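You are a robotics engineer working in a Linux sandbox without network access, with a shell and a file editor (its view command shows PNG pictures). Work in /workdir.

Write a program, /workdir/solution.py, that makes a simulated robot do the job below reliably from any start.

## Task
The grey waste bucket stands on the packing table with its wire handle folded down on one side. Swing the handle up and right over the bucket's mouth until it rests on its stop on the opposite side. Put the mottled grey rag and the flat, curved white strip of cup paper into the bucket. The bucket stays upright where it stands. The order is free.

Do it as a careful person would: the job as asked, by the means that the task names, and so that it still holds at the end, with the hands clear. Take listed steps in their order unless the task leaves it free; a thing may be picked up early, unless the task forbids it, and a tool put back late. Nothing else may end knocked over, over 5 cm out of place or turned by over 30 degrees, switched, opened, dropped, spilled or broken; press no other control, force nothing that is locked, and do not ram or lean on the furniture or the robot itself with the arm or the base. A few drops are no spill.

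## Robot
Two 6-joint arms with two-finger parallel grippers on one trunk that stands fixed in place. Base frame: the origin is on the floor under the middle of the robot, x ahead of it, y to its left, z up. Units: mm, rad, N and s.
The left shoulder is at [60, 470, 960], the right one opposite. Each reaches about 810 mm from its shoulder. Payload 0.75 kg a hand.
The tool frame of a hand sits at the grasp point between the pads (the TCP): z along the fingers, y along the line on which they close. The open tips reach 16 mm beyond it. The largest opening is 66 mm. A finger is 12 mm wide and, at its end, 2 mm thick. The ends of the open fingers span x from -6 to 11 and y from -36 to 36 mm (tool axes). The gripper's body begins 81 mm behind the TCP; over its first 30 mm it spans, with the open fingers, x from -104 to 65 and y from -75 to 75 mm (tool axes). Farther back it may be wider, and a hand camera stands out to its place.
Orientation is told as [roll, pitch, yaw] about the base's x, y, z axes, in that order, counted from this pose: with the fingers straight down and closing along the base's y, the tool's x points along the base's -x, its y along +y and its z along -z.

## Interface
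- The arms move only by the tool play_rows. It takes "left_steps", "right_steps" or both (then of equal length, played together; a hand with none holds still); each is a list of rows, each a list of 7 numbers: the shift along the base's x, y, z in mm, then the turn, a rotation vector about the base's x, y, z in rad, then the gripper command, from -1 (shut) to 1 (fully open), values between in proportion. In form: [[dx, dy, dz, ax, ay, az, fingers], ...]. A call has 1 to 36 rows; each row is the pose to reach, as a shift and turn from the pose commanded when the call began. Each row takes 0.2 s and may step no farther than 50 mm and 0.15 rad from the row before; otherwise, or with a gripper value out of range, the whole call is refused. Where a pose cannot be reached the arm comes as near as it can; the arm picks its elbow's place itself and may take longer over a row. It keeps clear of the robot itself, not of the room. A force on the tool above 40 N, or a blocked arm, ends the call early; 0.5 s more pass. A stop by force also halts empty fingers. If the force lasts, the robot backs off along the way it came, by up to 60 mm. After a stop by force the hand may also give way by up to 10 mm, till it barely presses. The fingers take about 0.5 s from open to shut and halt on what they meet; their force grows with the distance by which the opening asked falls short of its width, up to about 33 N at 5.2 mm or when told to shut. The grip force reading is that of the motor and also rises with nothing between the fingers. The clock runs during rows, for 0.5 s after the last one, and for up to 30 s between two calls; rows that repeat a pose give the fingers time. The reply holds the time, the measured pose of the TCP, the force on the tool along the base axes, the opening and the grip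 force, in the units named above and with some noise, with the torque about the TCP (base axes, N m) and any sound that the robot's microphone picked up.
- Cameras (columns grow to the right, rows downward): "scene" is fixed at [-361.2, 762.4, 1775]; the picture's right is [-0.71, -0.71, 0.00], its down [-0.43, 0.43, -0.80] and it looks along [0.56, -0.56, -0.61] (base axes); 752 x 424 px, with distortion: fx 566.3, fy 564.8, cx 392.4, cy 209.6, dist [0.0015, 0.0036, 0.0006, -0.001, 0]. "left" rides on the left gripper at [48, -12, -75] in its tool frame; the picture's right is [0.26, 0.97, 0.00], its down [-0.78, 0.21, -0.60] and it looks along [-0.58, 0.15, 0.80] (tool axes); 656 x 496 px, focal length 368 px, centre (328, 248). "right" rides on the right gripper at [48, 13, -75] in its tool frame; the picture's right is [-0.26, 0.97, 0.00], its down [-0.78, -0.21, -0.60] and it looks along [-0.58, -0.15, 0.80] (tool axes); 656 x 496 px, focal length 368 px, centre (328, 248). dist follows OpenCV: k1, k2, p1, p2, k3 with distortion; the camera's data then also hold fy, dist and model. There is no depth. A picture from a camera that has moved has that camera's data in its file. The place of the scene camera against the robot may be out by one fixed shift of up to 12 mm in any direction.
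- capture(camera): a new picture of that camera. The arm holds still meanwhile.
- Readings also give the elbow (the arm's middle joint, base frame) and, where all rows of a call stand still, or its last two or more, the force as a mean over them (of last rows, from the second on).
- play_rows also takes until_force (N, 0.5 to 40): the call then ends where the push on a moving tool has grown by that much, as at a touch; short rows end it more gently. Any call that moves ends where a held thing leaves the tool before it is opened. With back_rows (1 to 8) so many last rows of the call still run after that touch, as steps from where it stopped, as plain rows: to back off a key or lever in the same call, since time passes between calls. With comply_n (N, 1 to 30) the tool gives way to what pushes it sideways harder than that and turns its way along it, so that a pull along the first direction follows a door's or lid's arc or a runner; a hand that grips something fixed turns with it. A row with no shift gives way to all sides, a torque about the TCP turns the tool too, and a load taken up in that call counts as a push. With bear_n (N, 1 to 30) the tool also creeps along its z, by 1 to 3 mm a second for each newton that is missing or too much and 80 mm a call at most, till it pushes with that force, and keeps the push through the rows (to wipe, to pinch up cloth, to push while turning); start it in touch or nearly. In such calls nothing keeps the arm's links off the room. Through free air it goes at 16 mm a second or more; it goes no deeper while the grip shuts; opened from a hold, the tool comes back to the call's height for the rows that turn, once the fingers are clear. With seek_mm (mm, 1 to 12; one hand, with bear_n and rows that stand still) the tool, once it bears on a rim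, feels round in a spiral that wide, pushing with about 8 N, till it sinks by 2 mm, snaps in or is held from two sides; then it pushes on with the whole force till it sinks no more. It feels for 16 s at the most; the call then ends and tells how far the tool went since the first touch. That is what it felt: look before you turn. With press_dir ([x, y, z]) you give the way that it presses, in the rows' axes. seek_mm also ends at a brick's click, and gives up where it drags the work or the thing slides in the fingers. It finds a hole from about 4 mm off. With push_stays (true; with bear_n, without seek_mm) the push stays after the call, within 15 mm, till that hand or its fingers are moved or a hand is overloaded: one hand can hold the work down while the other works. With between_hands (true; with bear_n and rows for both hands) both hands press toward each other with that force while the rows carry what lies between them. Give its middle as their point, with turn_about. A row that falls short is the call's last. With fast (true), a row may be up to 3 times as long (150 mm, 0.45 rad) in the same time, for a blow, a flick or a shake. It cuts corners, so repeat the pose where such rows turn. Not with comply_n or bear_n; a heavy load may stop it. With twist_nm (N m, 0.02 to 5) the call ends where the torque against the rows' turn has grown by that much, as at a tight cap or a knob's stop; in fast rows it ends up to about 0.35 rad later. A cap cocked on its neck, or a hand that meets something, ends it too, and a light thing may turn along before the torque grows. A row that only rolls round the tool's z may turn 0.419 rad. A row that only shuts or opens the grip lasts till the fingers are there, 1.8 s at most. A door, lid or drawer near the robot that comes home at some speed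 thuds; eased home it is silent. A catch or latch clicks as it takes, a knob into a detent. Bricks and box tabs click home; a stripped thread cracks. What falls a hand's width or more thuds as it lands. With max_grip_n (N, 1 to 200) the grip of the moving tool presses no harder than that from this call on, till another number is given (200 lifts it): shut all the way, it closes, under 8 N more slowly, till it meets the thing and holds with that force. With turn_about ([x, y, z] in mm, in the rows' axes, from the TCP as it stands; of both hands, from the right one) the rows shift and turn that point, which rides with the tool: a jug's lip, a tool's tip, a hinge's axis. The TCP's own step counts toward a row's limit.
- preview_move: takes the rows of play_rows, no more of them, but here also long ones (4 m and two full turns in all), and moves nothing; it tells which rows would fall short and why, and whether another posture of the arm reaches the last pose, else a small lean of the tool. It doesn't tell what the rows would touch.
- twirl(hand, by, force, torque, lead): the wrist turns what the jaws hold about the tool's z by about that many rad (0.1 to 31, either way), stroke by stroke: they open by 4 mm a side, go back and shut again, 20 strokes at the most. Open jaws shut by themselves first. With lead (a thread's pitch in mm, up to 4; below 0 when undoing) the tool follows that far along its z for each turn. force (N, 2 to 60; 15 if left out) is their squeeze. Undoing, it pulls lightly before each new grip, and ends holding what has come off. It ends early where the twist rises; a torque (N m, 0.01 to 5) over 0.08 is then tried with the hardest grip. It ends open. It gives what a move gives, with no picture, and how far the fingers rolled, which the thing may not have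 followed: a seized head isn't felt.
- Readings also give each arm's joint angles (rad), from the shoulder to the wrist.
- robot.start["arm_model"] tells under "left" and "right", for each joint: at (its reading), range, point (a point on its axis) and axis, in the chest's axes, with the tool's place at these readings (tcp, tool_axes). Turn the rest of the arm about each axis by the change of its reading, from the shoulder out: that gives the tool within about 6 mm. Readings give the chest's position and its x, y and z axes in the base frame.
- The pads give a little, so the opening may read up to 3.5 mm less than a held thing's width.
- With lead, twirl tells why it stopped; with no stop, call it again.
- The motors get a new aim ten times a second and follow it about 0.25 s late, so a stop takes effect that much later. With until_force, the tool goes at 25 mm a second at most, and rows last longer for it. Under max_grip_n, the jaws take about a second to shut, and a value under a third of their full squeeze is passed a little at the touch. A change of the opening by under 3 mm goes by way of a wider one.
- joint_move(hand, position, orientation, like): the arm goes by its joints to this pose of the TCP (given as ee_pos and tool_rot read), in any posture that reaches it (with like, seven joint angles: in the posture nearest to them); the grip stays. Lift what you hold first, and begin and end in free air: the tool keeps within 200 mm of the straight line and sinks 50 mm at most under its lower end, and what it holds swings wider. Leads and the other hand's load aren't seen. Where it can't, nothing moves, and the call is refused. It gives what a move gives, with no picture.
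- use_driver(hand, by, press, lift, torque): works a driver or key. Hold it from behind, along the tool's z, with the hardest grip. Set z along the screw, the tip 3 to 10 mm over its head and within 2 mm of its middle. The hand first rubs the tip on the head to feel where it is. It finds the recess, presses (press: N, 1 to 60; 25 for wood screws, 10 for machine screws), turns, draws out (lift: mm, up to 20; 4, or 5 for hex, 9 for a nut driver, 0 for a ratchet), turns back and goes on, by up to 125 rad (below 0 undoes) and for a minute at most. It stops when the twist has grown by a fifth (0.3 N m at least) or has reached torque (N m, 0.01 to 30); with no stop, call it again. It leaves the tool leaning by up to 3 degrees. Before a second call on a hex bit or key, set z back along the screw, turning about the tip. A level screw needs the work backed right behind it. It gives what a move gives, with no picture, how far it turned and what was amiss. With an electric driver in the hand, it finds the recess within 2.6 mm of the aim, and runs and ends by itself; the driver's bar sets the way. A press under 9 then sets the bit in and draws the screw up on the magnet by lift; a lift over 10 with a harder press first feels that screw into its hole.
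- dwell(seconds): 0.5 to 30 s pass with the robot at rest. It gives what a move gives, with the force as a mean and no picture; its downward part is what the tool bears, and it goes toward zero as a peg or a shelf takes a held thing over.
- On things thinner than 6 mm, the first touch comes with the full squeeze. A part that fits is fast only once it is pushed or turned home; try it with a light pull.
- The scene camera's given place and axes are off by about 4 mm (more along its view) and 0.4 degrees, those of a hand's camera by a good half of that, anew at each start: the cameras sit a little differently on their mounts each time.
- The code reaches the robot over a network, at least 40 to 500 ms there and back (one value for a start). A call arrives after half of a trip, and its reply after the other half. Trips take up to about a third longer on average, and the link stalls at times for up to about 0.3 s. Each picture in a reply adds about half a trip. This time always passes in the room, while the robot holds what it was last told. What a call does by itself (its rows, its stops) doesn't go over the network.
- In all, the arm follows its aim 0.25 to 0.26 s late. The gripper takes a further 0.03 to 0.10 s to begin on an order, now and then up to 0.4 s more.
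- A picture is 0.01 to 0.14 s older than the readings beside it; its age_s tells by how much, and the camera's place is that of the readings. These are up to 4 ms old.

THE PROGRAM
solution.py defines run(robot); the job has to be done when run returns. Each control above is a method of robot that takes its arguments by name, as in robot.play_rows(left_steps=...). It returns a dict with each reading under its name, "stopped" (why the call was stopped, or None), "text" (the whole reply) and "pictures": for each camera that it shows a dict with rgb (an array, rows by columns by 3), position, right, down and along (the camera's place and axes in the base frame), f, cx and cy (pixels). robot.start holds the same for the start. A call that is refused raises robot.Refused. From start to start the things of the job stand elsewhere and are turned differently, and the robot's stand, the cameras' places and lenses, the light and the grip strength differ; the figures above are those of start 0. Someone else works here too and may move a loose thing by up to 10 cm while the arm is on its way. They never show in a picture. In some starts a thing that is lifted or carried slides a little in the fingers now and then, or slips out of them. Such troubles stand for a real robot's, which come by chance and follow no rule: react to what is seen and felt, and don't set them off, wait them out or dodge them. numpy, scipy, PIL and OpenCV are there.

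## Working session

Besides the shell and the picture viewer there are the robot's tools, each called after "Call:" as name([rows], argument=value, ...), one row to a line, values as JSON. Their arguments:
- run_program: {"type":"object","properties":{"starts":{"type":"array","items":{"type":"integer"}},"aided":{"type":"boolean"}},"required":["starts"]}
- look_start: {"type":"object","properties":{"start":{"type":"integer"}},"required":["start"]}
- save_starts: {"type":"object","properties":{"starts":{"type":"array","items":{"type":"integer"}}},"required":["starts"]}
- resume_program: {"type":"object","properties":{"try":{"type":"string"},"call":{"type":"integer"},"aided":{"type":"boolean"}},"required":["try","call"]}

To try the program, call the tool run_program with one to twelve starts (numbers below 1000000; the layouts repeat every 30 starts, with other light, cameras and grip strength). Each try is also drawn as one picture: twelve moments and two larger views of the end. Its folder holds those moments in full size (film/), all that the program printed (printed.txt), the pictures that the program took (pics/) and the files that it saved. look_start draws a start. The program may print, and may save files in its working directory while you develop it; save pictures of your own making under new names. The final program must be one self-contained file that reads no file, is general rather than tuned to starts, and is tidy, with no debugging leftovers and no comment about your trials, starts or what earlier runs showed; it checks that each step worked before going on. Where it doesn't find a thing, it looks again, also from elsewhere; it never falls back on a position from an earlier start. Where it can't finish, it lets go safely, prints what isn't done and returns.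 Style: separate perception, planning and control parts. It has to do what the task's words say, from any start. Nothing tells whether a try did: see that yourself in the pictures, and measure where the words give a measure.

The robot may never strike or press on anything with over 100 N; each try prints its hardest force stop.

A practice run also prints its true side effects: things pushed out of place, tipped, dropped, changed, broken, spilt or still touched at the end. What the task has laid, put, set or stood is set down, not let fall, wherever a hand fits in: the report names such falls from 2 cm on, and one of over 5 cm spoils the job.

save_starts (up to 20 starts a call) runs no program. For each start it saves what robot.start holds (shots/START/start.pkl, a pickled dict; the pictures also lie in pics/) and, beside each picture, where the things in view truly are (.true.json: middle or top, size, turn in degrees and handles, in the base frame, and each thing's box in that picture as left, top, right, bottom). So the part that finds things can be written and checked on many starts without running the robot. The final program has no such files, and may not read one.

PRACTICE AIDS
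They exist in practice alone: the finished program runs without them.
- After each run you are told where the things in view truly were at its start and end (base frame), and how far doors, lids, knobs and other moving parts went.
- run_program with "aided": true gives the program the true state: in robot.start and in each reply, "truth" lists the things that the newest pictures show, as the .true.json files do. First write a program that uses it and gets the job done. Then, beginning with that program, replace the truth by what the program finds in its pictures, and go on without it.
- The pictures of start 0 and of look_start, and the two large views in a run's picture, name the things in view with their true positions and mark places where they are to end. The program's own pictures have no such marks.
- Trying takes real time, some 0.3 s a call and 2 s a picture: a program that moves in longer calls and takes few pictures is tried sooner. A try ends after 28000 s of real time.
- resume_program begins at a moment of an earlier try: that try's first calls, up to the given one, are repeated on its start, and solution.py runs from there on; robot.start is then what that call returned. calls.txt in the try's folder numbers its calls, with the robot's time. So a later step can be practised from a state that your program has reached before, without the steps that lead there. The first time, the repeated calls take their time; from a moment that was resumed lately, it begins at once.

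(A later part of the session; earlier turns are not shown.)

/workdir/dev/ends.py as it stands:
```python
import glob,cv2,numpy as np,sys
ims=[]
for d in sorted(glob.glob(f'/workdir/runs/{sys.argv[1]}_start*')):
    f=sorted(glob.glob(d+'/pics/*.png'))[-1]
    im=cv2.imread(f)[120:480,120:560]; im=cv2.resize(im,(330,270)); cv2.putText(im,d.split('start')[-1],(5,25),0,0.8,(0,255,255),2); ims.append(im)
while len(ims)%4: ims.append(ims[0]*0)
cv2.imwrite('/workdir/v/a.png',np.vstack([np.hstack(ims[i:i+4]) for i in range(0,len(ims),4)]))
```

Call:
run_program(starts=[350,351,352,353,354,355,356,357,358,359])

```text
start 350: the program ran to its end; ended at 186 s after 104 calls; force stops 0; side effects: none; picture: runs/028_start350/film.png
truly, at the start (base frame, mm): waste bucket handle middle [306.0, -27.0, 988.0], turned to 93.0 degrees (shut 93.0, open -93.0); cotton rag middle [310.0, -270.0, 753.0], its own corners [[229.0, -219.0, 751.0], [257.0, -357.0, 751.0], [388.0, -318.0, 756.0], [361.0, -184.0, 752.0]], 93% lying open; waste bucket middle [435.0, 3.0, 883.0], turned -77.0 degrees; paper cup blank middle [330.0, 250.0, 750.0], its own corners [[267.0, 285.0, 750.0], [334.0, 178.0, 750.0], [389.0, 188.0, 750.0], [300.0, 330.0, 750.0]], 100% lying open; top cup middle [480.0, -420.0, 876.0], turned -90.0 degrees; top cup middle [475.0, -330.0, 876.0], turned -23.0 degrees; counted cup stack middle [480.0, -420.0, 823.0], turned -90.0 degrees; counted cup stack middle [475.0, -330.0, 823.0], turned -23.0 degrees; top cup middle [580.0, -415.0, 876.0], turned 111.0 degrees; top cup middle [485.0, -240.0, 876.0], turned 44.0 degrees; top cup middle [575.0, -320.0, 876.0], turned 178.0 degrees; counted cup stack middle [580.0, -415.0, 823.0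], turned 111.0 degrees; cup scale tare button middle [464.0, 365.0, 769.0], slid to -0.0 (shut 0.0, open 2.0); counted cup stack middle [485.0, -240.0, 823.0], turned 44.0 degrees
truly, at the end (base frame, mm): waste bucket handle middle [564.0, 33.0, 989.0], turned to -93.0 degrees (shut 93.0, open -93.0); cotton rag middle [451.0, 12.0, 764.0], its own corners [[443.0, -60.0, 755.0], [513.0, 29.0, 755.0], [511.0, 61.0, 759.0], [413.0, 3.0, 758.0]], 54% lying open; waste bucket middle [435.0, 3.0, 883.0], turned -77.0 degrees; paper cup blank middle [440.0, -15.0, 780.0], its own corners [[507.0, -28.0, 776.0], [417.0, 44.0, 806.0], [369.0, 28.0, 784.0], [493.0, -73.0, 755.0]], 80% lying open; top cup middle [480.0, -420.0, 876.0], turned -90.0 degrees; top cup middle [475.0, -330.0, 876.0], turned -23.0 degrees; counted cup stack middle [480.0, -420.0, 823.0], turned -90.0 degrees; counted cup stack middle [475.0, -330.0, 823.0], turned -23.0 degrees; top cup middle [580.0, -415.0, 876.0], turned 111.0 degrees; top cup middle [485.0, -240.0, 876.0], turned 44.0 degrees; top cup middle [575.0, -320.0, 876.0], turned 178.0 degrees; counted cup stack middle [580.0, -415.0, 823.0], turned 111.0 degrees; counted cup stack middle [485.0, -240.0, 823.0], turned 44.0 degrees; counted cup stack middle [575.0, -320.0, 823.0], turned 178.0 degrees
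truly, parts that move: waste bucket handle turns from 93 (shut) to -93 (open) degrees: 93 at the start, -93 to 93 on the way, -93 at the end; cup scale tare button slides from 0 (shut) to 2 (open) mm: -0 at the start, -0 to -0 on the way, -0 at the end; sealer timer dial turns from 0 (shut) to 245 (open) degrees: 105 at the start, 105 to 105 on the way, 105 at the end; sealer arm turns from 24 (shut) to 0 (open) degrees: 24 at the start, 24 to 24 on the way, 24 at the end
Done: swing the handle over.
Done: put the rag into the bucket.
Done: put the paper strip into the bucket.
Done: take the hands away.

start 351: the program ran to its end; ended at 215 s after 104 calls; force stops 0; side effects: none; picture: runs/028_start351/film.png
truly, at the start (base frame, mm): waste bucket handle middle [543.0, 34.0, 989.0], turned to 93.0 degrees (shut 93.0, open -93.0); cotton rag middle [260.0, -220.0, 753.0], its own corners [[179.0, -169.0, 751.0], [207.0, -307.0, 751.0], [338.0, -268.0, 756.0], [311.0, -134.0, 752.0]], 93% lying open; waste bucket middle [411.0, 50.0, 883.0], turned 83.0 degrees; paper cup blank middle [280.0, 300.0, 750.0], its own corners [[217.0, 335.0, 750.0], [284.0, 228.0, 750.0], [339.0, 238.0, 750.0], [250.0, 380.0, 750.0]], 100% lying open; top cup middle [430.0, -370.0, 876.0], turned -90.0 degrees; top cup middle [425.0, -280.0, 876.0], turned -23.0 degrees; counted cup stack middle [430.0, -370.0, 823.0], turned -90.0 degrees; top cup middle [530.0, -365.0, 876.0], turned 111.0 degrees; counted cup stack middle [425.0, -280.0, 823.0], turned -23.0 degrees; top cup middle [525.0, -270.0, 876.0], turned 178.0 degrees; cup scale tare button middle [414.0, 415.0, 769.0], slid to -0.0 (shut 0.0, open 2.0); counted cup stack middle [530.0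, -365.0, 823.0], turned 111.0 degrees; top cup middle [435.0, -190.0, 876.0], turned 44.0 degrees; sealer arm middle [585.0, 300.0, 880.0], turned to 24.0 degrees (shut 24.0, open 0.0); sealer timer dial middle [414.0, 314.0, 771.0], turned to 105.0 degrees (shut 0.0, open 245.0); cup scale middle [500.0, 470.0, 759.0], turned -90.0 degrees
truly, at the end (base frame, mm): waste bucket handle middle [274.0, 74.0, 988.0], turned to -93.0 degrees (shut 93.0, open -93.0); cotton rag middle [441.0, 83.0, 770.0], its own corners [[374.0, 51.0, 755.0], [426.0, 102.0, 755.0], [495.0, 61.0, 756.0], [475.0, 123.0, 756.0]], 38% lying open; waste bucket middle [405.0, 53.0, 883.0], turned 81.0 degrees; paper cup blank middle [407.0, 48.0, 779.0], its own corners [[474.0, 53.0, 796.0], [362.0, 98.0, 794.0], [328.0, 71.0, 765.0], [479.0, 6.0, 767.0]], 82% lying open; top cup middle [430.0, -370.0, 876.0], turned -90.0 degrees; top cup middle [425.0, -280.0, 876.0], turned -23.0 degrees; counted cup stack middle [430.0, -370.0, 823.0], turned -90.0 degrees; top cup middle [530.0, -365.0, 876.0], turned 111.0 degrees; counted cup stack middle [425.0, -280.0, 823.0], turned -23.0 degrees; top cup middle [525.0, -270.0, 876.0], turned 178.0 degrees; cup scale tare button middle [414.0, 415.0, 769.0], slid to -0.0 (shut 0.0, open 2.0); counted cup stack middle [530.0, -365.0, 823.0], turned 111.0 degrees; top cup middle [435.0, -190.0, 876.0], turned 44.0 degrees; sealer arm middle [585.0, 300.0, 880.0], turned to 24.0 degrees (shut 24.0, open 0.0); sealer timer dial middle [414.0, 314.0, 771.0], turned to 105.0 degrees (shut 0.0, open 245.0); counted cup stack middle [525.0, -270.0, 823.0], turned 178.0 degrees
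truly, parts that move: waste bucket handle turns from 93 (shut) to -93 (open) degrees: 93 at the start, -93 to 93 on the way, -93 at the end; cup scale tare button slides from 0 (shut) to 2 (open) mm: -0 at the start, -0 to -0 on the way, -0 at the end; sealer arm turns from 24 (shut) to 0 (open) degrees: 24 at the start, 24 to 24 on the way, 24 at the end; sealer timer dial turns from 0 (shut) to 245 (open) degrees: 105 at the start, 105 to 105 on the way, 105 at the end
Done: swing the handle over.
Done: put the rag into the bucket.
Done: put the paper strip into the bucket.
Done: take the hands away.

start 352: the program ran to its end; ended at 221 s after 104 calls; force stops 0; side effects: none; picture: runs/028_start352/film.png
truly, at the start (base frame, mm): waste bucket handle middle [544.0, 44.0, 989.0], turned to 93.0 degrees (shut 93.0, open -93.0); cotton rag middle [260.0, -220.0, 753.0], its own corners [[179.0, -169.0, 751.0], [207.0, -307.0, 751.0], [338.0, -268.0, 756.0], [311.0, -134.0, 752.0]], 93% lying open; waste bucket middle [413.0, 66.0, 883.0], turned 80.0 degrees; paper cup blank middle [280.0, 300.0, 750.0], its own corners [[217.0, 335.0, 750.0], [284.0, 228.0, 750.0], [339.0, 238.0, 750.0], [250.0, 380.0, 750.0]], 100% lying open; top cup middle [430.0, -370.0, 876.0], turned -90.0 degrees; top cup middle [425.0, -280.0, 876.0], turned -23.0 degrees; counted cup stack middle [430.0, -370.0, 823.0], turned -90.0 degrees; top cup middle [530.0, -365.0, 876.0], turned 111.0 degrees; counted cup stack middle [425.0, -280.0, 823.0], turned -23.0 degrees; top cup middle [525.0, -270.0, 876.0], turned 178.0 degrees; cup scale tare button middle [414.0, 415.0, 769.0], slid to -0.0 (shut 0.0, open 2.0); counted cup stack middle [530.0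, -365.0, 823.0], turned 111.0 degrees; top cup middle [435.0, -190.0, 876.0], turned 44.0 degrees; sealer timer dial middle [414.0, 314.0, 771.0], turned to 105.0 degrees (shut 0.0, open 245.0); sealer arm middle [585.0, 300.0, 880.0], turned to 24.0 degrees (shut 24.0, open 0.0); counted cup stack middle [525.0, -270.0, 823.0], turned 178.0 degrees
truly, at the end (base frame, mm): waste bucket handle middle [281.0, 88.0, 988.0], turned to -93.0 degrees (shut 93.0, open -93.0); cotton rag middle [465.0, 79.0, 770.0], its own corners [[387.0, 40.0, 760.0], [467.0, 137.0, 758.0], [479.0, 30.0, 756.0], [483.0, 137.0, 762.0]], 40% lying open; waste bucket middle [412.0, 66.0, 883.0], turned 80.0 degrees; paper cup blank middle [419.0, 63.0, 775.0], its own corners [[482.0, 42.0, 792.0], [407.0, 129.0, 770.0], [357.0, 116.0, 754.0], [462.0, -8.0, 781.0]], 91% lying open; top cup middle [430.0, -370.0, 876.0], turned -90.0 degrees; top cup middle [425.0, -280.0, 876.0], turned -23.0 degrees; counted cup stack middle [430.0, -370.0, 823.0], turned -90.0 degrees; top cup middle [530.0, -365.0, 876.0], turned 111.0 degrees; counted cup stack middle [425.0, -280.0, 823.0], turned -23.0 degrees; cup scale tare button middle [414.0, 415.0, 769.0], slid to -0.0 (shut 0.0, open 2.0); top cup middle [525.0, -270.0, 876.0], turned 178.0 degrees; counted cup stack middle [530.0, -365.0, 823.0], turned 111.0 degrees; top cup middle [435.0, -190.0, 876.0], turned 44.0 degrees; sealer timer dial middle [414.0, 314.0, 771.0], turned to 105.0 degrees (shut 0.0, open 245.0); sealer arm middle [585.0, 300.0, 880.0], turned to 24.0 degrees (shut 24.0, open 0.0); cup scale middle [500.0, 470.0, 759.0], turned -90.0 degrees
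truly, parts that move: waste bucket handle turns from 93 (shut) to -93 (open) degrees: 93 at the start, -93 to 93 on the way, -93 at the end; cup scale tare button slides from 0 (shut) to 2 (open) mm: -0 at the start, -0 to -0 on the way, -0 at the end; sealer timer dial turns from 0 (shut) to 245 (open) degrees: 105 at the start, 105 to 105 on the way, 105 at the end; sealer arm turns from 24 (shut) to 0 (open) degrees: 24 at the start, 24 to 24 on the way, 24 at the end
Done: swing the handle over.
Done: put the rag into the bucket.
Done: put the paper strip into the bucket.
Done: take the hands away.

start 353: the program ran to its end; ended at 204 s after 106 calls; force stops 1, the hardest at 40 N; side effects: none; picture: runs/028_start353/film.png
truly, at the start (base frame, mm): waste bucket handle middle [429.0, -121.0, 988.0], turned to 93.0 degrees (shut 93.0, open -93.0); cotton rag middle [260.0, -220.0, 753.0], its own corners [[179.0, -169.0, 751.0], [207.0, -307.0, 751.0], [338.0, -268.0, 756.0], [311.0, -134.0, 752.0]], 93% lying open; waste bucket middle [434.0, 12.0, 883.0], turned -2.0 degrees; paper cup blank middle [280.0, 300.0, 750.0], its own corners [[217.0, 335.0, 750.0], [284.0, 228.0, 750.0], [339.0, 238.0, 750.0], [250.0, 380.0, 750.0]], 100% lying open; top cup middle [430.0, -370.0, 876.0], turned -90.0 degrees; top cup middle [425.0, -280.0, 876.0], turned -23.0 degrees; counted cup stack middle [430.0, -370.0, 823.0], turned -90.0 degrees; top cup middle [530.0, -365.0, 876.0], turned 111.0 degrees; counted cup stack middle [425.0, -280.0, 823.0], turned -23.0 degrees; cup scale tare button middle [414.0, 415.0, 769.0], slid to -0.0 (shut 0.0, open 2.0); top cup middle [525.0, -270.0, 876.0], turned 178.0 degrees; counted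 cup stack middle [530.0, -365.0, 823.0], turned 111.0 degrees; top cup middle [435.0, -190.0, 876.0], turned 44.0 degrees; sealer arm middle [585.0, 300.0, 880.0], turned to 24.0 degrees (shut 24.0, open 0.0); sealer timer dial middle [414.0, 314.0, 771.0], turned to 105.0 degrees (shut 0.0, open 245.0); cup scale middle [500.0, 470.0, 759.0], turned -90.0 degrees
truly, at the end (base frame, mm): waste bucket handle middle [441.0, 146.0, 988.0], turned to -93.0 degrees (shut 93.0, open -93.0); cotton rag middle [448.0, 34.0, 762.0], its own corners [[380.0, -29.0, 755.0], [435.0, 19.0, 757.0], [486.0, 99.0, 763.0], [424.0, 105.0, 756.0]], 61% lying open; waste bucket middle [433.0, 13.0, 883.0], turned -3.0 degrees; paper cup blank middle [422.0, 21.0, 779.0], its own corners [[362.0, 47.0, 754.0], [440.0, -43.0, 764.0], [483.0, -34.0, 791.0], [383.0, 95.0, 775.0]], 86% lying open; top cup middle [430.0, -370.0, 876.0], turned -90.0 degrees; top cup middle [425.0, -280.0, 876.0], turned -23.0 degrees; counted cup stack middle [430.0, -370.0, 823.0], turned -90.0 degrees; top cup middle [530.0, -365.0, 876.0], turned 111.0 degrees; counted cup stack middle [425.0, -280.0, 823.0], turned -23.0 degrees; top cup middle [525.0, -270.0, 876.0], turned 178.0 degrees; counted cup stack middle [530.0, -365.0, 823.0], turned 111.0 degrees; top cup middle [435.0, -190.0, 876.0], turned 44.0 degrees; sealer arm middle [585.0, 300.0, 880.0], turned to 24.0 degrees (shut 24.0, open 0.0); sealer timer dial middle [414.0, 314.0, 771.0], turned to 105.0 degrees (shut 0.0, open 245.0); counted cup stack middle [525.0, -270.0, 823.0], turned 178.0 degrees; cup scale middle [500.0, 470.0, 759.0], turned -90.0 degrees
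truly, parts that move: waste bucket handle turns from 93 (shut) to -93 (open) degrees: 93 at the start, -93 to 93 on the way, -93 at the end; cup scale tare button slides from 0 (shut) to 2 (open) mm: -0 at the start, -0 to -0 on the way, -0 at the end; sealer arm turns from 24 (shut) to 0 (open) degrees: 24 at the start, 24 to 24 on the way, 24 at the end; sealer timer dial turns from 0 (shut) to 245 (open) degrees: 105 at the start, 105 to 105 on the way, 105 at the end
Done: swing the handle over.
Done: put the rag into the bucket.
Done: put the paper strip into the bucket.
Done: take the hands away.

start 354: the program ran to its end; ended at 187 s after 101 calls; force stops 0; side effects: none; picture: runs/028_start354/film.png
truly, at the start (base frame, mm): waste bucket handle middle [529.0, -54.0, 988.0], turned to 93.0 degrees (shut 93.0, open -93.0); cotton rag middle [310.0, -220.0, 753.0], its own corners [[229.0, -169.0, 751.0], [257.0, -307.0, 751.0], [388.0, -268.0, 756.0], [361.0, -134.0, 752.0]], 93% lying open; waste bucket middle [544.0, 78.0, 883.0], turned -6.0 degrees; paper cup blank middle [330.0, 300.0, 750.0], its own corners [[267.0, 335.0, 750.0], [334.0, 228.0, 750.0], [389.0, 238.0, 750.0], [300.0, 380.0, 750.0]], 100% lying open; top cup middle [480.0, -370.0, 876.0], turned -90.0 degrees; top cup middle [475.0, -280.0, 876.0], turned -23.0 degrees; counted cup stack middle [480.0, -370.0, 823.0], turned -90.0 degrees; top cup middle [580.0, -365.0, 876.0], turned 111.0 degrees; counted cup stack middle [475.0, -280.0, 823.0], turned -23.0 degrees; cup scale tare button middle [464.0, 415.0, 769.0], slid to -0.0 (shut 0.0, open 2.0); top cup middle [485.0, -190.0, 876.0], turned 44.0 degrees; top cup middle [575.0, -270.0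, 876.0], turned 178.0 degrees; counted cup stack middle [580.0, -365.0, 823.0], turned 111.0 degrees; sealer timer dial middle [464.0, 314.0, 771.0], turned to 105.0 degrees (shut 0.0, open 245.0)
truly, at the end (base frame, mm): waste bucket handle middle [559.0, 209.0, 988.0], turned to -93.0 degrees (shut 93.0, open -93.0); cotton rag middle [547.0, 82.0, 759.0], its own corners [[481.0, 154.0, 755.0], [487.0, 8.0, 755.0], [621.0, 53.0, 757.0], [617.0, 136.0, 756.0]], 79% lying open; waste bucket middle [544.0, 78.0, 883.0], turned -6.0 degrees; paper cup blank middle [568.0, 71.0, 773.0], its own corners [[630.0, 47.0, 763.0], [550.0, 137.0, 766.0], [499.0, 117.0, 762.0], [616.0, 5.0, 775.0]], 93% lying open; top cup middle [480.0, -370.0, 876.0], turned -90.0 degrees; top cup middle [475.0, -280.0, 876.0], turned -23.0 degrees; counted cup stack middle [480.0, -370.0, 823.0], turned -90.0 degrees; top cup middle [580.0, -365.0, 876.0], turned 111.0 degrees; counted cup stack middle [475.0, -280.0, 823.0], turned -23.0 degrees; cup scale tare button middle [464.0, 415.0, 769.0], slid to -0.0 (shut 0.0, open 2.0); top cup middle [485.0, -190.0, 876.0], turned 44.0 degrees; top cup middle [575.0, -270.0, 876.0], turned 178.0 degrees; counted cup stack middle [580.0, -365.0, 823.0], turned 111.0 degrees
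truly, parts that move: waste bucket handle turns from 93 (shut) to -93 (open) degrees: 93 at the start, -93 to 93 on the way, -93 at the end; cup scale tare button slides from 0 (shut) to 2 (open) mm: -0 at the start, -0 to -0 on the way, -0 at the end; sealer timer dial turns from 0 (shut) to 245 (open) degrees: 105 at the start, 105 to 105 on the way, 105 at the end; sealer arm turns from 24 (shut) to 0 (open) degrees: 24 at the start, 24 to 24 on the way, 24 at the end; hand wheel turns from 0 (shut) to 360 (open) degrees: 0 at the start, 0 to 0 on the way, 0 at the end
Done: swing the handle over.
Done: put the rag into the bucket.
Done: put the paper strip into the bucket.
Done: take the hands away.

start 355: the program ran to its end; ended at 205 s after 106 calls; force stops 0; side effects: none; picture: runs/028_start355/film.png
truly, at the start (base frame, mm): waste bucket handle middle [337.0, -50.0, 988.0], turned to 93.0 degrees (shut 93.0, open -93.0); cotton rag middle [260.0, -220.0, 753.0], its own corners [[179.0, -169.0, 751.0], [207.0, -307.0, 751.0], [338.0, -268.0, 756.0], [311.0, -134.0, 752.0]], 93% lying open; waste bucket middle [339.0, 83.0, 883.0], turned -1.0 degrees; paper cup blank middle [280.0, 300.0, 750.0], its own corners [[217.0, 335.0, 750.0], [284.0, 228.0, 750.0], [339.0, 238.0, 750.0], [250.0, 380.0, 750.0]], 100% lying open; top cup middle [430.0, -370.0, 876.0], turned -90.0 degrees; top cup middle [425.0, -280.0, 876.0], turned -23.0 degrees; counted cup stack middle [430.0, -370.0, 823.0], turned -90.0 degrees; top cup middle [530.0, -365.0, 876.0], turned 111.0 degrees; counted cup stack middle [425.0, -280.0, 823.0], turned -23.0 degrees; top cup middle [525.0, -270.0, 876.0], turned 178.0 degrees; cup scale tare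 button middle [414.0, 415.0, 769.0], slid to -0.0 (shut 0.0, open 2.0); counted cup stack middle [530.0, -365.0, 823.0], turned 111.0 degrees; top cup middle [435.0, -190.0, 876.0], turned 44.0 degrees; sealer arm middle [585.0, 300.0, 880.0], turned to 24.0 degrees (shut 24.0, open 0.0); sealer timer dial middle [414.0, 314.0, 771.0], turned to 105.0 degrees (shut 0.0, open 245.0); counted cup stack middle [525.0, -270.0, 823.0], turned 178.0 degrees
truly, at the end (base frame, mm): waste bucket handle middle [341.0, 216.0, 988.0], turned to -93.0 degrees (shut 93.0, open -93.0); cotton rag middle [357.0, 128.0, 765.0], its own corners [[319.0, 180.0, 756.0], [334.0, 40.0, 755.0], [398.0, 163.0, 755.0], [318.0, 182.0, 767.0]], 42% lying open; waste bucket middle [339.0, 83.0, 883.0], turned -1.0 degrees; paper cup blank middle [343.0, 82.0, 784.0], its own corners [[408.0, 57.0, 786.0], [328.0, 143.0, 810.0], [282.0, 137.0, 791.0], [386.0, 17.0, 755.0]], 79% lying open; top cup middle [430.0, -370.0, 876.0], turned -90.0 degrees; top cup middle [425.0, -280.0, 876.0], turned -23.0 degrees; counted cup stack middle [430.0, -370.0, 823.0], turned -90.0 degrees; top cup middle [530.0, -365.0, 876.0], turned 111.0 degrees; counted cup stack middle [425.0, -280.0, 823.0], turned -23.0 degrees; top cup middle [525.0, -270.0, 876.0], turned 178.0 degrees; cup scale tare button middle [414.0, 415.0, 769.0], slid to -0.0 (shut 0.0, open 2.0); counted cup stack middle [530.0, -365.0, 823.0], turned 111.0 degrees; top cup middle [435.0, -190.0, 876.0], turned 44.0 degrees; sealer timer dial middle [414.0, 314.0, 771.0], turned to 105.0 degrees (shut 0.0, open 245.0); sealer arm middle [585.0, 300.0, 880.0], turned to 24.0 degrees (shut 24.0, open 0.0); counted cup stack middle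 [525.0, -270.0, 823.0], turned 178.0 degrees
truly, parts that move: waste bucket handle turns from 93 (shut) to -93 (open) degrees: 93 at the start, -93 to 93 on the way, -93 at the end; cup scale tare button slides from 0 (shut) to 2 (open) mm: -0 at the start, -0 to -0 on the way, -0 at the end; sealer arm turns from 24 (shut) to 0 (open) degrees: 24 at the start, 24 to 24 on the way, 24 at the end; sealer timer dial turns from 0 (shut) to 245 (open) degrees: 105 at the start, 105 to 105 on the way, 105 at the end
Done: swing the handle over.
Done: put the rag into the bucket.
Done: put the paper strip into the bucket.
Done: take the hands away.

start 356: the program ran to its end; ended at 182 s after 101 calls; force stops 0; side effects: none; picture: runs/028_start356/film.png
truly, at the start (base frame, mm): waste bucket handle middle [542.0, -89.0, 988.0], turned to 93.0 degrees (shut 93.0, open -93.0); cotton rag middle [310.0, -220.0, 753.0], its own corners [[229.0, -169.0, 751.0], [257.0, -307.0, 751.0], [388.0, -268.0, 756.0], [361.0, -134.0, 752.0]], 93% lying open; waste bucket middle [535.0, 44.0, 883.0], turned 3.0 degrees; paper cup blank middle [330.0, 300.0, 750.0], its own corners [[267.0, 335.0, 750.0], [334.0, 228.0, 750.0], [389.0, 238.0, 750.0], [300.0, 380.0, 750.0]], 100% lying open; top cup middle [480.0, -370.0, 876.0], turned -90.0 degrees; top cup middle [475.0, -280.0, 876.0], turned -23.0 degrees; counted cup stack middle [480.0, -370.0, 823.0], turned -90.0 degrees; top cup middle [580.0, -365.0, 876.0], turned 111.0 degrees; counted cup stack middle [475.0, -280.0, 823.0], turned -23.0 degrees; cup scale tare button middle [464.0, 415.0, 769.0], slid to -0.0 (shut 0.0, open 2.0); counted cup stack middle [580.0, -365.0, 823.0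], turned 111.0 degrees; sealer timer dial middle [464.0, 314.0, 771.0], turned to 105.0 degrees (shut 0.0, open 245.0)
truly, at the end (base frame, mm): waste bucket handle middle [540.0, 181.0, 988.0], turned to -93.0 degrees (shut 93.0, open -93.0); cotton rag middle [553.0, 73.0, 763.0], its own corners [[465.0, 106.0, 755.0], [540.0, -19.0, 757.0], [626.0, 93.0, 759.0], [598.0, 131.0, 780.0]], 70% lying open; waste bucket middle [538.0, 48.0, 883.0], turned 0.0 degrees; paper cup blank middle [558.0, 29.0, 789.0], its own corners [[499.0, 38.0, 756.0], [581.0, -35.0, 803.0], [629.0, -8.0, 814.0], [507.0, 89.0, 761.0]], 91% lying open; top cup middle [480.0, -370.0, 876.0], turned -90.0 degrees; top cup middle [475.0, -280.0, 876.0], turned -23.0 degrees; counted cup stack middle [480.0, -370.0, 823.0], turned -90.0 degrees; top cup middle [580.0, -365.0, 876.0], turned 111.0 degrees; counted cup stack middle [475.0, -280.0, 823.0], turned -23.0 degrees; top cup middle [485.0, -190.0, 876.0], turned 44.0 degrees; top cup middle [575.0, -270.0, 876.0], turned 178.0 degrees; counted cup stack middle [580.0, -365.0, 823.0], turned 111.0 degrees; sealer timer dial middle [464.0, 314.0, 771.0], turned to 105.0 degrees (shut 0.0, open 245.0)
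truly, parts that move: waste bucket handle turns from 93 (shut) to -93 (open) degrees: 93 at the start, -93 to 93 on the way, -93 at the end; cup scale tare button slides from 0 (shut) to 2 (open) mm: -0 at the start, -0 to -0 on the way, -0 at the end; sealer timer dial turns from 0 (shut) to 245 (open) degrees: 105 at the start, 105 to 105 on the way, 105 at the end; sealer arm turns from 24 (shut) to 0 (open) degrees: 24 at the start, 24 to 24 on the way, 24 at the end; hand wheel turns from 0 (shut) to 360 (open) degrees: 0 at the start, 0 to 0 on the way, 0 at the end
Done: swing the handle over.
Done: put the rag into the bucket.
Done: put the paper strip into the bucket.
Done: take the hands away.

start 357: the program ran to its end; ended at 201 s after 103 calls; force stops 0; side effects: none; picture: runs/028_start357/film.png
truly, at the start (base frame, mm): waste bucket handle middle [457.0, -17.0, 988.0], turned to 93.0 degrees (shut 93.0, open -93.0); cotton rag middle [260.0, -120.0, 753.0], its own corners [[179.0, -69.0, 751.0], [207.0, -207.0, 751.0], [338.0, -168.0, 756.0], [311.0, -34.0, 752.0]], 93% lying open; waste bucket middle [460.0, 116.0, 883.0], turned -1.0 degrees; paper cup blank middle [280.0, 400.0, 750.0], its own corners [[217.0, 435.0, 750.0], [284.0, 328.0, 750.0], [339.0, 338.0, 750.0], [250.0, 480.0, 750.0]], 100% lying open; top cup middle [430.0, -270.0, 876.0], turned -90.0 degrees; sealer arm middle [585.0, 400.0, 880.0], turned to 24.0 degrees (shut 24.0, open 0.0); counted cup stack middle [430.0, -270.0, 823.0], turned -90.0 degrees; sealer timer dial middle [414.0, 414.0, 771.0], turned to 105.0 degrees (shut 0.0, open 245.0); cup scale tare button middle [414.0, 515.0, 769.0], slid to -0.0 (shut 0.0, open 2.0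); top cup middle [530.0, -265.0, 876.0], turned 111.0 degrees; top cup middle [425.0, -180.0, 876.0], turned -23.0 degrees; counted cup stack middle [530.0, -265.0, 823.0], turned 111.0 degrees
truly, at the end (base frame, mm): waste bucket handle middle [463.0, 247.0, 988.0], turned to -93.0 degrees (shut 93.0, open -93.0); cotton rag middle [483.0, 142.0, 766.0], its own corners [[470.0, 142.0, 758.0], [479.0, 213.0, 758.0], [486.0, 204.0, 773.0], [430.0, 78.0, 755.0]], 35% lying open; waste bucket middle [460.0, 114.0, 883.0], turned -2.0 degrees; paper cup blank middle [454.0, 115.0, 782.0], its own corners [[409.0, 159.0, 755.0], [460.0, 52.0, 756.0], [507.0, 51.0, 785.0], [424.0, 192.0, 796.0]], 77% lying open; top cup middle [430.0, -270.0, 876.0], turned -90.0 degrees; counted cup stack middle [430.0, -270.0, 823.0], turned -90.0 degrees; sealer arm middle [585.0, 400.0, 880.0], turned to 24.0 degrees (shut 24.0, open 0.0); top cup middle [530.0, -265.0, 876.0], turned 111.0 degrees; cup scale tare button middle [414.0, 515.0, 769.0], slid to -0.0 (shut 0.0, open 2.0); sealer timer dial middle [414.0, 414.0, 771.0], turned to 105.0 degrees (shut 0.0, open 245.0); top cup middle [425.0, -180.0, 876.0], turned -23.0 degrees; counted cup stack middle [530.0, -265.0, 823.0], turned 111.0 degrees; counted cup stack middle [425.0, -180.0, 823.0], turned -23.0 degrees
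truly, parts that move: waste bucket handle turns from 93 (shut) to -93 (open) degrees: 93 at the start, -93 to 93 on the way, -93 at the end; sealer arm turns from 24 (shut) to 0 (open) degrees: 24 at the start, 24 to 24 on the way, 24 at the end; sealer timer dial turns from 0 (shut) to 245 (open) degrees: 105 at the start, 105 to 105 on the way, 105 at the end; cup scale tare button slides from 0 (shut) to 2 (open) mm: -0 at the start, -0 to -0 on the way, -0 at the end; hand wheel turns from 0 (shut) to 360 (open) degrees: 0 at the start, 0 to 0 on the way, 0 at the end
Done: swing the handle over.
Done: put the rag into the bucket.
Done: put the paper strip into the bucket.
Done: take the hands away.

start 358: the program ran to its end; ended at 201 s after 105 calls; force stops 1, the hardest at 40 N; side effects: none; picture: runs/028_start358/film.png
truly, at the start (base frame, mm): waste bucket handle middle [540.0, 21.0, 989.0], turned to 93.0 degrees (shut 93.0, open -93.0); cotton rag middle [260.0, -220.0, 753.0], its own corners [[179.0, -169.0, 751.0], [207.0, -307.0, 751.0], [338.0, -268.0, 756.0], [311.0, -134.0, 752.0]], 93% lying open; waste bucket middle [414.0, 61.0, 883.0], turned 72.0 degrees; paper cup blank middle [280.0, 300.0, 750.0], its own corners [[217.0, 335.0, 750.0], [284.0, 228.0, 750.0], [339.0, 238.0, 750.0], [250.0, 380.0, 750.0]], 100% lying open; top cup middle [430.0, -370.0, 876.0], turned -90.0 degrees; top cup middle [425.0, -280.0, 876.0], turned -23.0 degrees; counted cup stack middle [430.0, -370.0, 823.0], turned -90.0 degrees; top cup middle [530.0, -365.0, 876.0], turned 111.0 degrees; counted cup stack middle [425.0, -280.0, 823.0], turned -23.0 degrees; top cup middle [525.0, -270.0, 876.0], turned 178.0 degrees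; cup scale tare button middle [414.0, 415.0, 769.0], slid to -0.0 (shut 0.0, open 2.0); counted cup stack middle [530.0, -365.0, 823.0], turned 111.0 degrees; top cup middle [435.0, -190.0, 876.0], turned 44.0 degrees; sealer timer dial middle [414.0, 314.0, 771.0], turned to 105.0 degrees (shut 0.0, open 245.0); sealer arm middle [585.0, 300.0, 880.0], turned to 24.0 degrees (shut 24.0, open 0.0); counted cup stack middle [525.0, -270.0, 823.0], turned 178.0 degrees
truly, at the end (base frame, mm): waste bucket handle middle [287.0, 101.0, 988.0], turned to -93.0 degrees (shut 93.0, open -93.0); cotton rag middle [454.0, 93.0, 771.0], its own corners [[371.0, 103.0, 755.0], [422.0, 114.0, 756.0], [486.0, 53.0, 758.0], [501.0, 109.0, 755.0]], 37% lying open; waste bucket middle [414.0, 61.0, 883.0], turned 73.0 degrees; paper cup blank middle [423.0, 45.0, 773.0], its own corners [[491.0, 56.0, 778.0], [378.0, 94.0, 787.0], [341.0, 61.0, 772.0], [494.0, 5.0, 755.0]], 86% lying open; top cup middle [430.0, -370.0, 876.0], turned -90.0 degrees; top cup middle [425.0, -280.0, 876.0], turned -23.0 degrees; counted cup stack middle [430.0, -370.0, 823.0], turned -90.0 degrees; top cup middle [530.0, -365.0, 876.0], turned 111.0 degrees; counted cup stack middle [425.0, -280.0, 823.0], turned -23.0 degrees; cup scale tare button middle [414.0, 415.0, 769.0], slid to -0.0 (shut 0.0, open 2.0); top cup middle [525.0, -270.0, 876.0], turned 178.0 degrees; counted cup stack middle [530.0, -365.0, 823.0], turned 111.0 degrees; top cup middle [435.0, -190.0, 876.0], turned 44.0 degrees; sealer arm middle [585.0, 300.0, 880.0], turned to 24.0 degrees (shut 24.0, open 0.0); sealer timer dial middle [414.0, 314.0, 771.0], turned to 105.0 degrees (shut 0.0, open 245.0); cup scale middle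 [500.0, 470.0, 759.0], turned -90.0 degrees
truly, parts that move: waste bucket handle turns from 93 (shut) to -93 (open) degrees: 93 at the start, -93 to 93 on the way, -93 at the end; cup scale tare button slides from 0 (shut) to 2 (open) mm: -0 at the start, -0 to -0 on the way, -0 at the end; sealer timer dial turns from 0 (shut) to 245 (open) degrees: 105 at the start, 105 to 105 on the way, 105 at the end; sealer arm turns from 24 (shut) to 0 (open) degrees: 24 at the start, 24 to 24 on the way, 24 at the end; hand wheel turns from 0 (shut) to 360 (open) degrees: 0 at the start, 0 to 0 on the way, 0 at the end
Done: swing the handle over.
Done: put the rag into the bucket.
Done: put the paper strip into the bucket.
Done: take the hands away.

start 359: the program ran to its end; ended at 209 s after 102 calls; force stops 0; side effects: none; picture: runs/028_start359/film.png
truly, at the start (base frame, mm): waste bucket handle middle [508.0, -105.0, 988.0], turned to 93.0 degrees (shut 93.0, open -93.0); cotton rag middle [260.0, -270.0, 753.0], its own corners [[179.0, -219.0, 751.0], [207.0, -357.0, 751.0], [338.0, -318.0, 756.0], [311.0, -184.0, 752.0]], 93% lying open; waste bucket middle [476.0, 24.0, 883.0], turned 14.0 degrees; paper cup blank middle [280.0, 250.0, 750.0], its own corners [[217.0, 285.0, 750.0], [284.0, 178.0, 750.0], [339.0, 188.0, 750.0], [250.0, 330.0, 750.0]], 100% lying open; top cup middle [430.0, -420.0, 876.0], turned -90.0 degrees; top cup middle [425.0, -330.0, 876.0], turned -23.0 degrees; counted cup stack middle [430.0, -420.0, 823.0], turned -90.0 degrees; top cup middle [530.0, -415.0, 876.0], turned 111.0 degrees; counted cup stack middle [425.0, -330.0, 823.0], turned -23.0 degrees; top cup middle [435.0, -240.0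, 876.0], turned 44.0 degrees; top cup middle [525.0, -320.0, 876.0], turned 178.0 degrees; counted cup stack middle [530.0, -415.0, 823.0], turned 111.0 degrees; cup scale tare button middle [414.0, 365.0, 769.0], slid to -0.0 (shut 0.0, open 2.0); counted cup stack middle [435.0, -240.0, 823.0], turned 44.0 degrees; counted cup stack middle [525.0, -320.0, 823.0], turned 178.0 degrees; top cup middle [635.0, -405.0, 876.0], turned -115.0 degrees
truly, at the end (base frame, mm): waste bucket handle middle [444.0, 150.0, 988.0], turned to -93.0 degrees (shut 93.0, open -93.0); cotton rag middle [513.0, 62.0, 765.0], its own corners [[538.0, 100.0, 760.0], [455.0, 10.0, 758.0], [563.0, 74.0, 770.0], [575.0, 45.0, 767.0]], 41% lying open; waste bucket middle [476.0, 21.0, 883.0], turned 14.0 degrees; paper cup blank middle [493.0, 12.0, 770.0], its own corners [[561.0, -6.0, 769.0], [472.0, 76.0, 774.0], [428.0, 63.0, 768.0], [540.0, -56.0, 755.0]], 92% lying open; top cup middle [430.0, -420.0, 876.0], turned -90.0 degrees; top cup middle [425.0, -330.0, 876.0], turned -23.0 degrees; counted cup stack middle [430.0, -420.0, 823.0], turned -90.0 degrees; top cup middle [530.0, -415.0, 876.0], turned 111.0 degrees; counted cup stack middle [425.0, -330.0, 823.0], turned -23.0 degrees; top cup middle [435.0, -240.0, 876.0], turned 44.0 degrees; top cup middle [525.0, -320.0, 876.0], turned 178.0 degrees; counted cup stack middle [530.0, -415.0, 823.0], turned 111.0 degrees; cup scale tare button middle [414.0, 365.0, 769.0], slid to -0.0 (shut 0.0, open 2.0); counted cup stack middle [435.0, -240.0, 823.0], turned 44.0 degrees; counted cup stack middle [525.0, -320.0, 823.0], turned 178.0 degrees; top cup middle [635.0, -405.0, 876.0], turned -115.0 degrees
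truly, parts that move: waste bucket handle turns from 93 (shut) to -93 (open) degrees: 93 at the start, -93 to 93 on the way, -93 at the end; cup scale tare button slides from 0 (shut) to 2 (open) mm: -0 at the start, -0 to -0 on the way, -0 at the end; sealer arm turns from 24 (shut) to 0 (open) degrees: 24 at the start, 24 to 24 on the way, 24 at the end; sealer timer dial turns from 0 (shut) to 245 (open) degrees: 105 at the start, 105 to 105 on the way, 105 at the end; hand wheel turns from 0 (shut) to 360 (open) degrees: 0 at the start, 0 to 0 on the way, 0 at the end
Done: swing the handle over.
Done: put the rag into the bucket.
Done: put the paper strip into the bucket.
Done: take the hands away.
```

```bash
cd /workdir; python3 dev/ends.py 028; grep -il "stop\|force" runs/028*/calls.txt; sed -n 72,92p runs/028_start353/calls.txt | tr '\n' ';'; echo; sed -n 72,92p runs/028_start358/calls.txt | tr '\n' ';'
```

```text
72 140.2 s capture;73 143.3 s joint_move;74 143.6 s capture;75 146.5 s joint_move;76 149.4 s joint_move;77 149.6 s capture;78 151.9 s play_rows;79 152.3 s capture;80 154.0 s play_rows;81 154.3 s capture;82 156.5 s play_rows;83 157.7 s play_rows;84 159.8 s play_rows;85 160.8 s play_rows;86 161.8 s play_rows;87 163.0 s play_rows;88 165.2 s play_rows;89 166.9 s dwell;90 169.8 s play_rows;91 171.7 s play_rows;92 175.7 s play_rows;
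72 136.8 s capture;73 140.0 s joint_move;74 140.2 s capture;75 143.1 s joint_move;76 144.7 s joint_move;77 144.8 s capture;78 147.2 s play_rows;79 147.4 s capture;80 149.2 s play_rows;81 149.4 s capture;82 151.4 s play_rows;83 152.7 s play_rows;84 154.5 s play_rows;85 155.6 s play_rows;86 157.1 s play_rows;87 159.2 s play_rows;88 160.8 s dwell;89 163.5 s play_rows;90 165.4 s play_rows;91 172.9 s play_rows;92 173.1 s capture;
```

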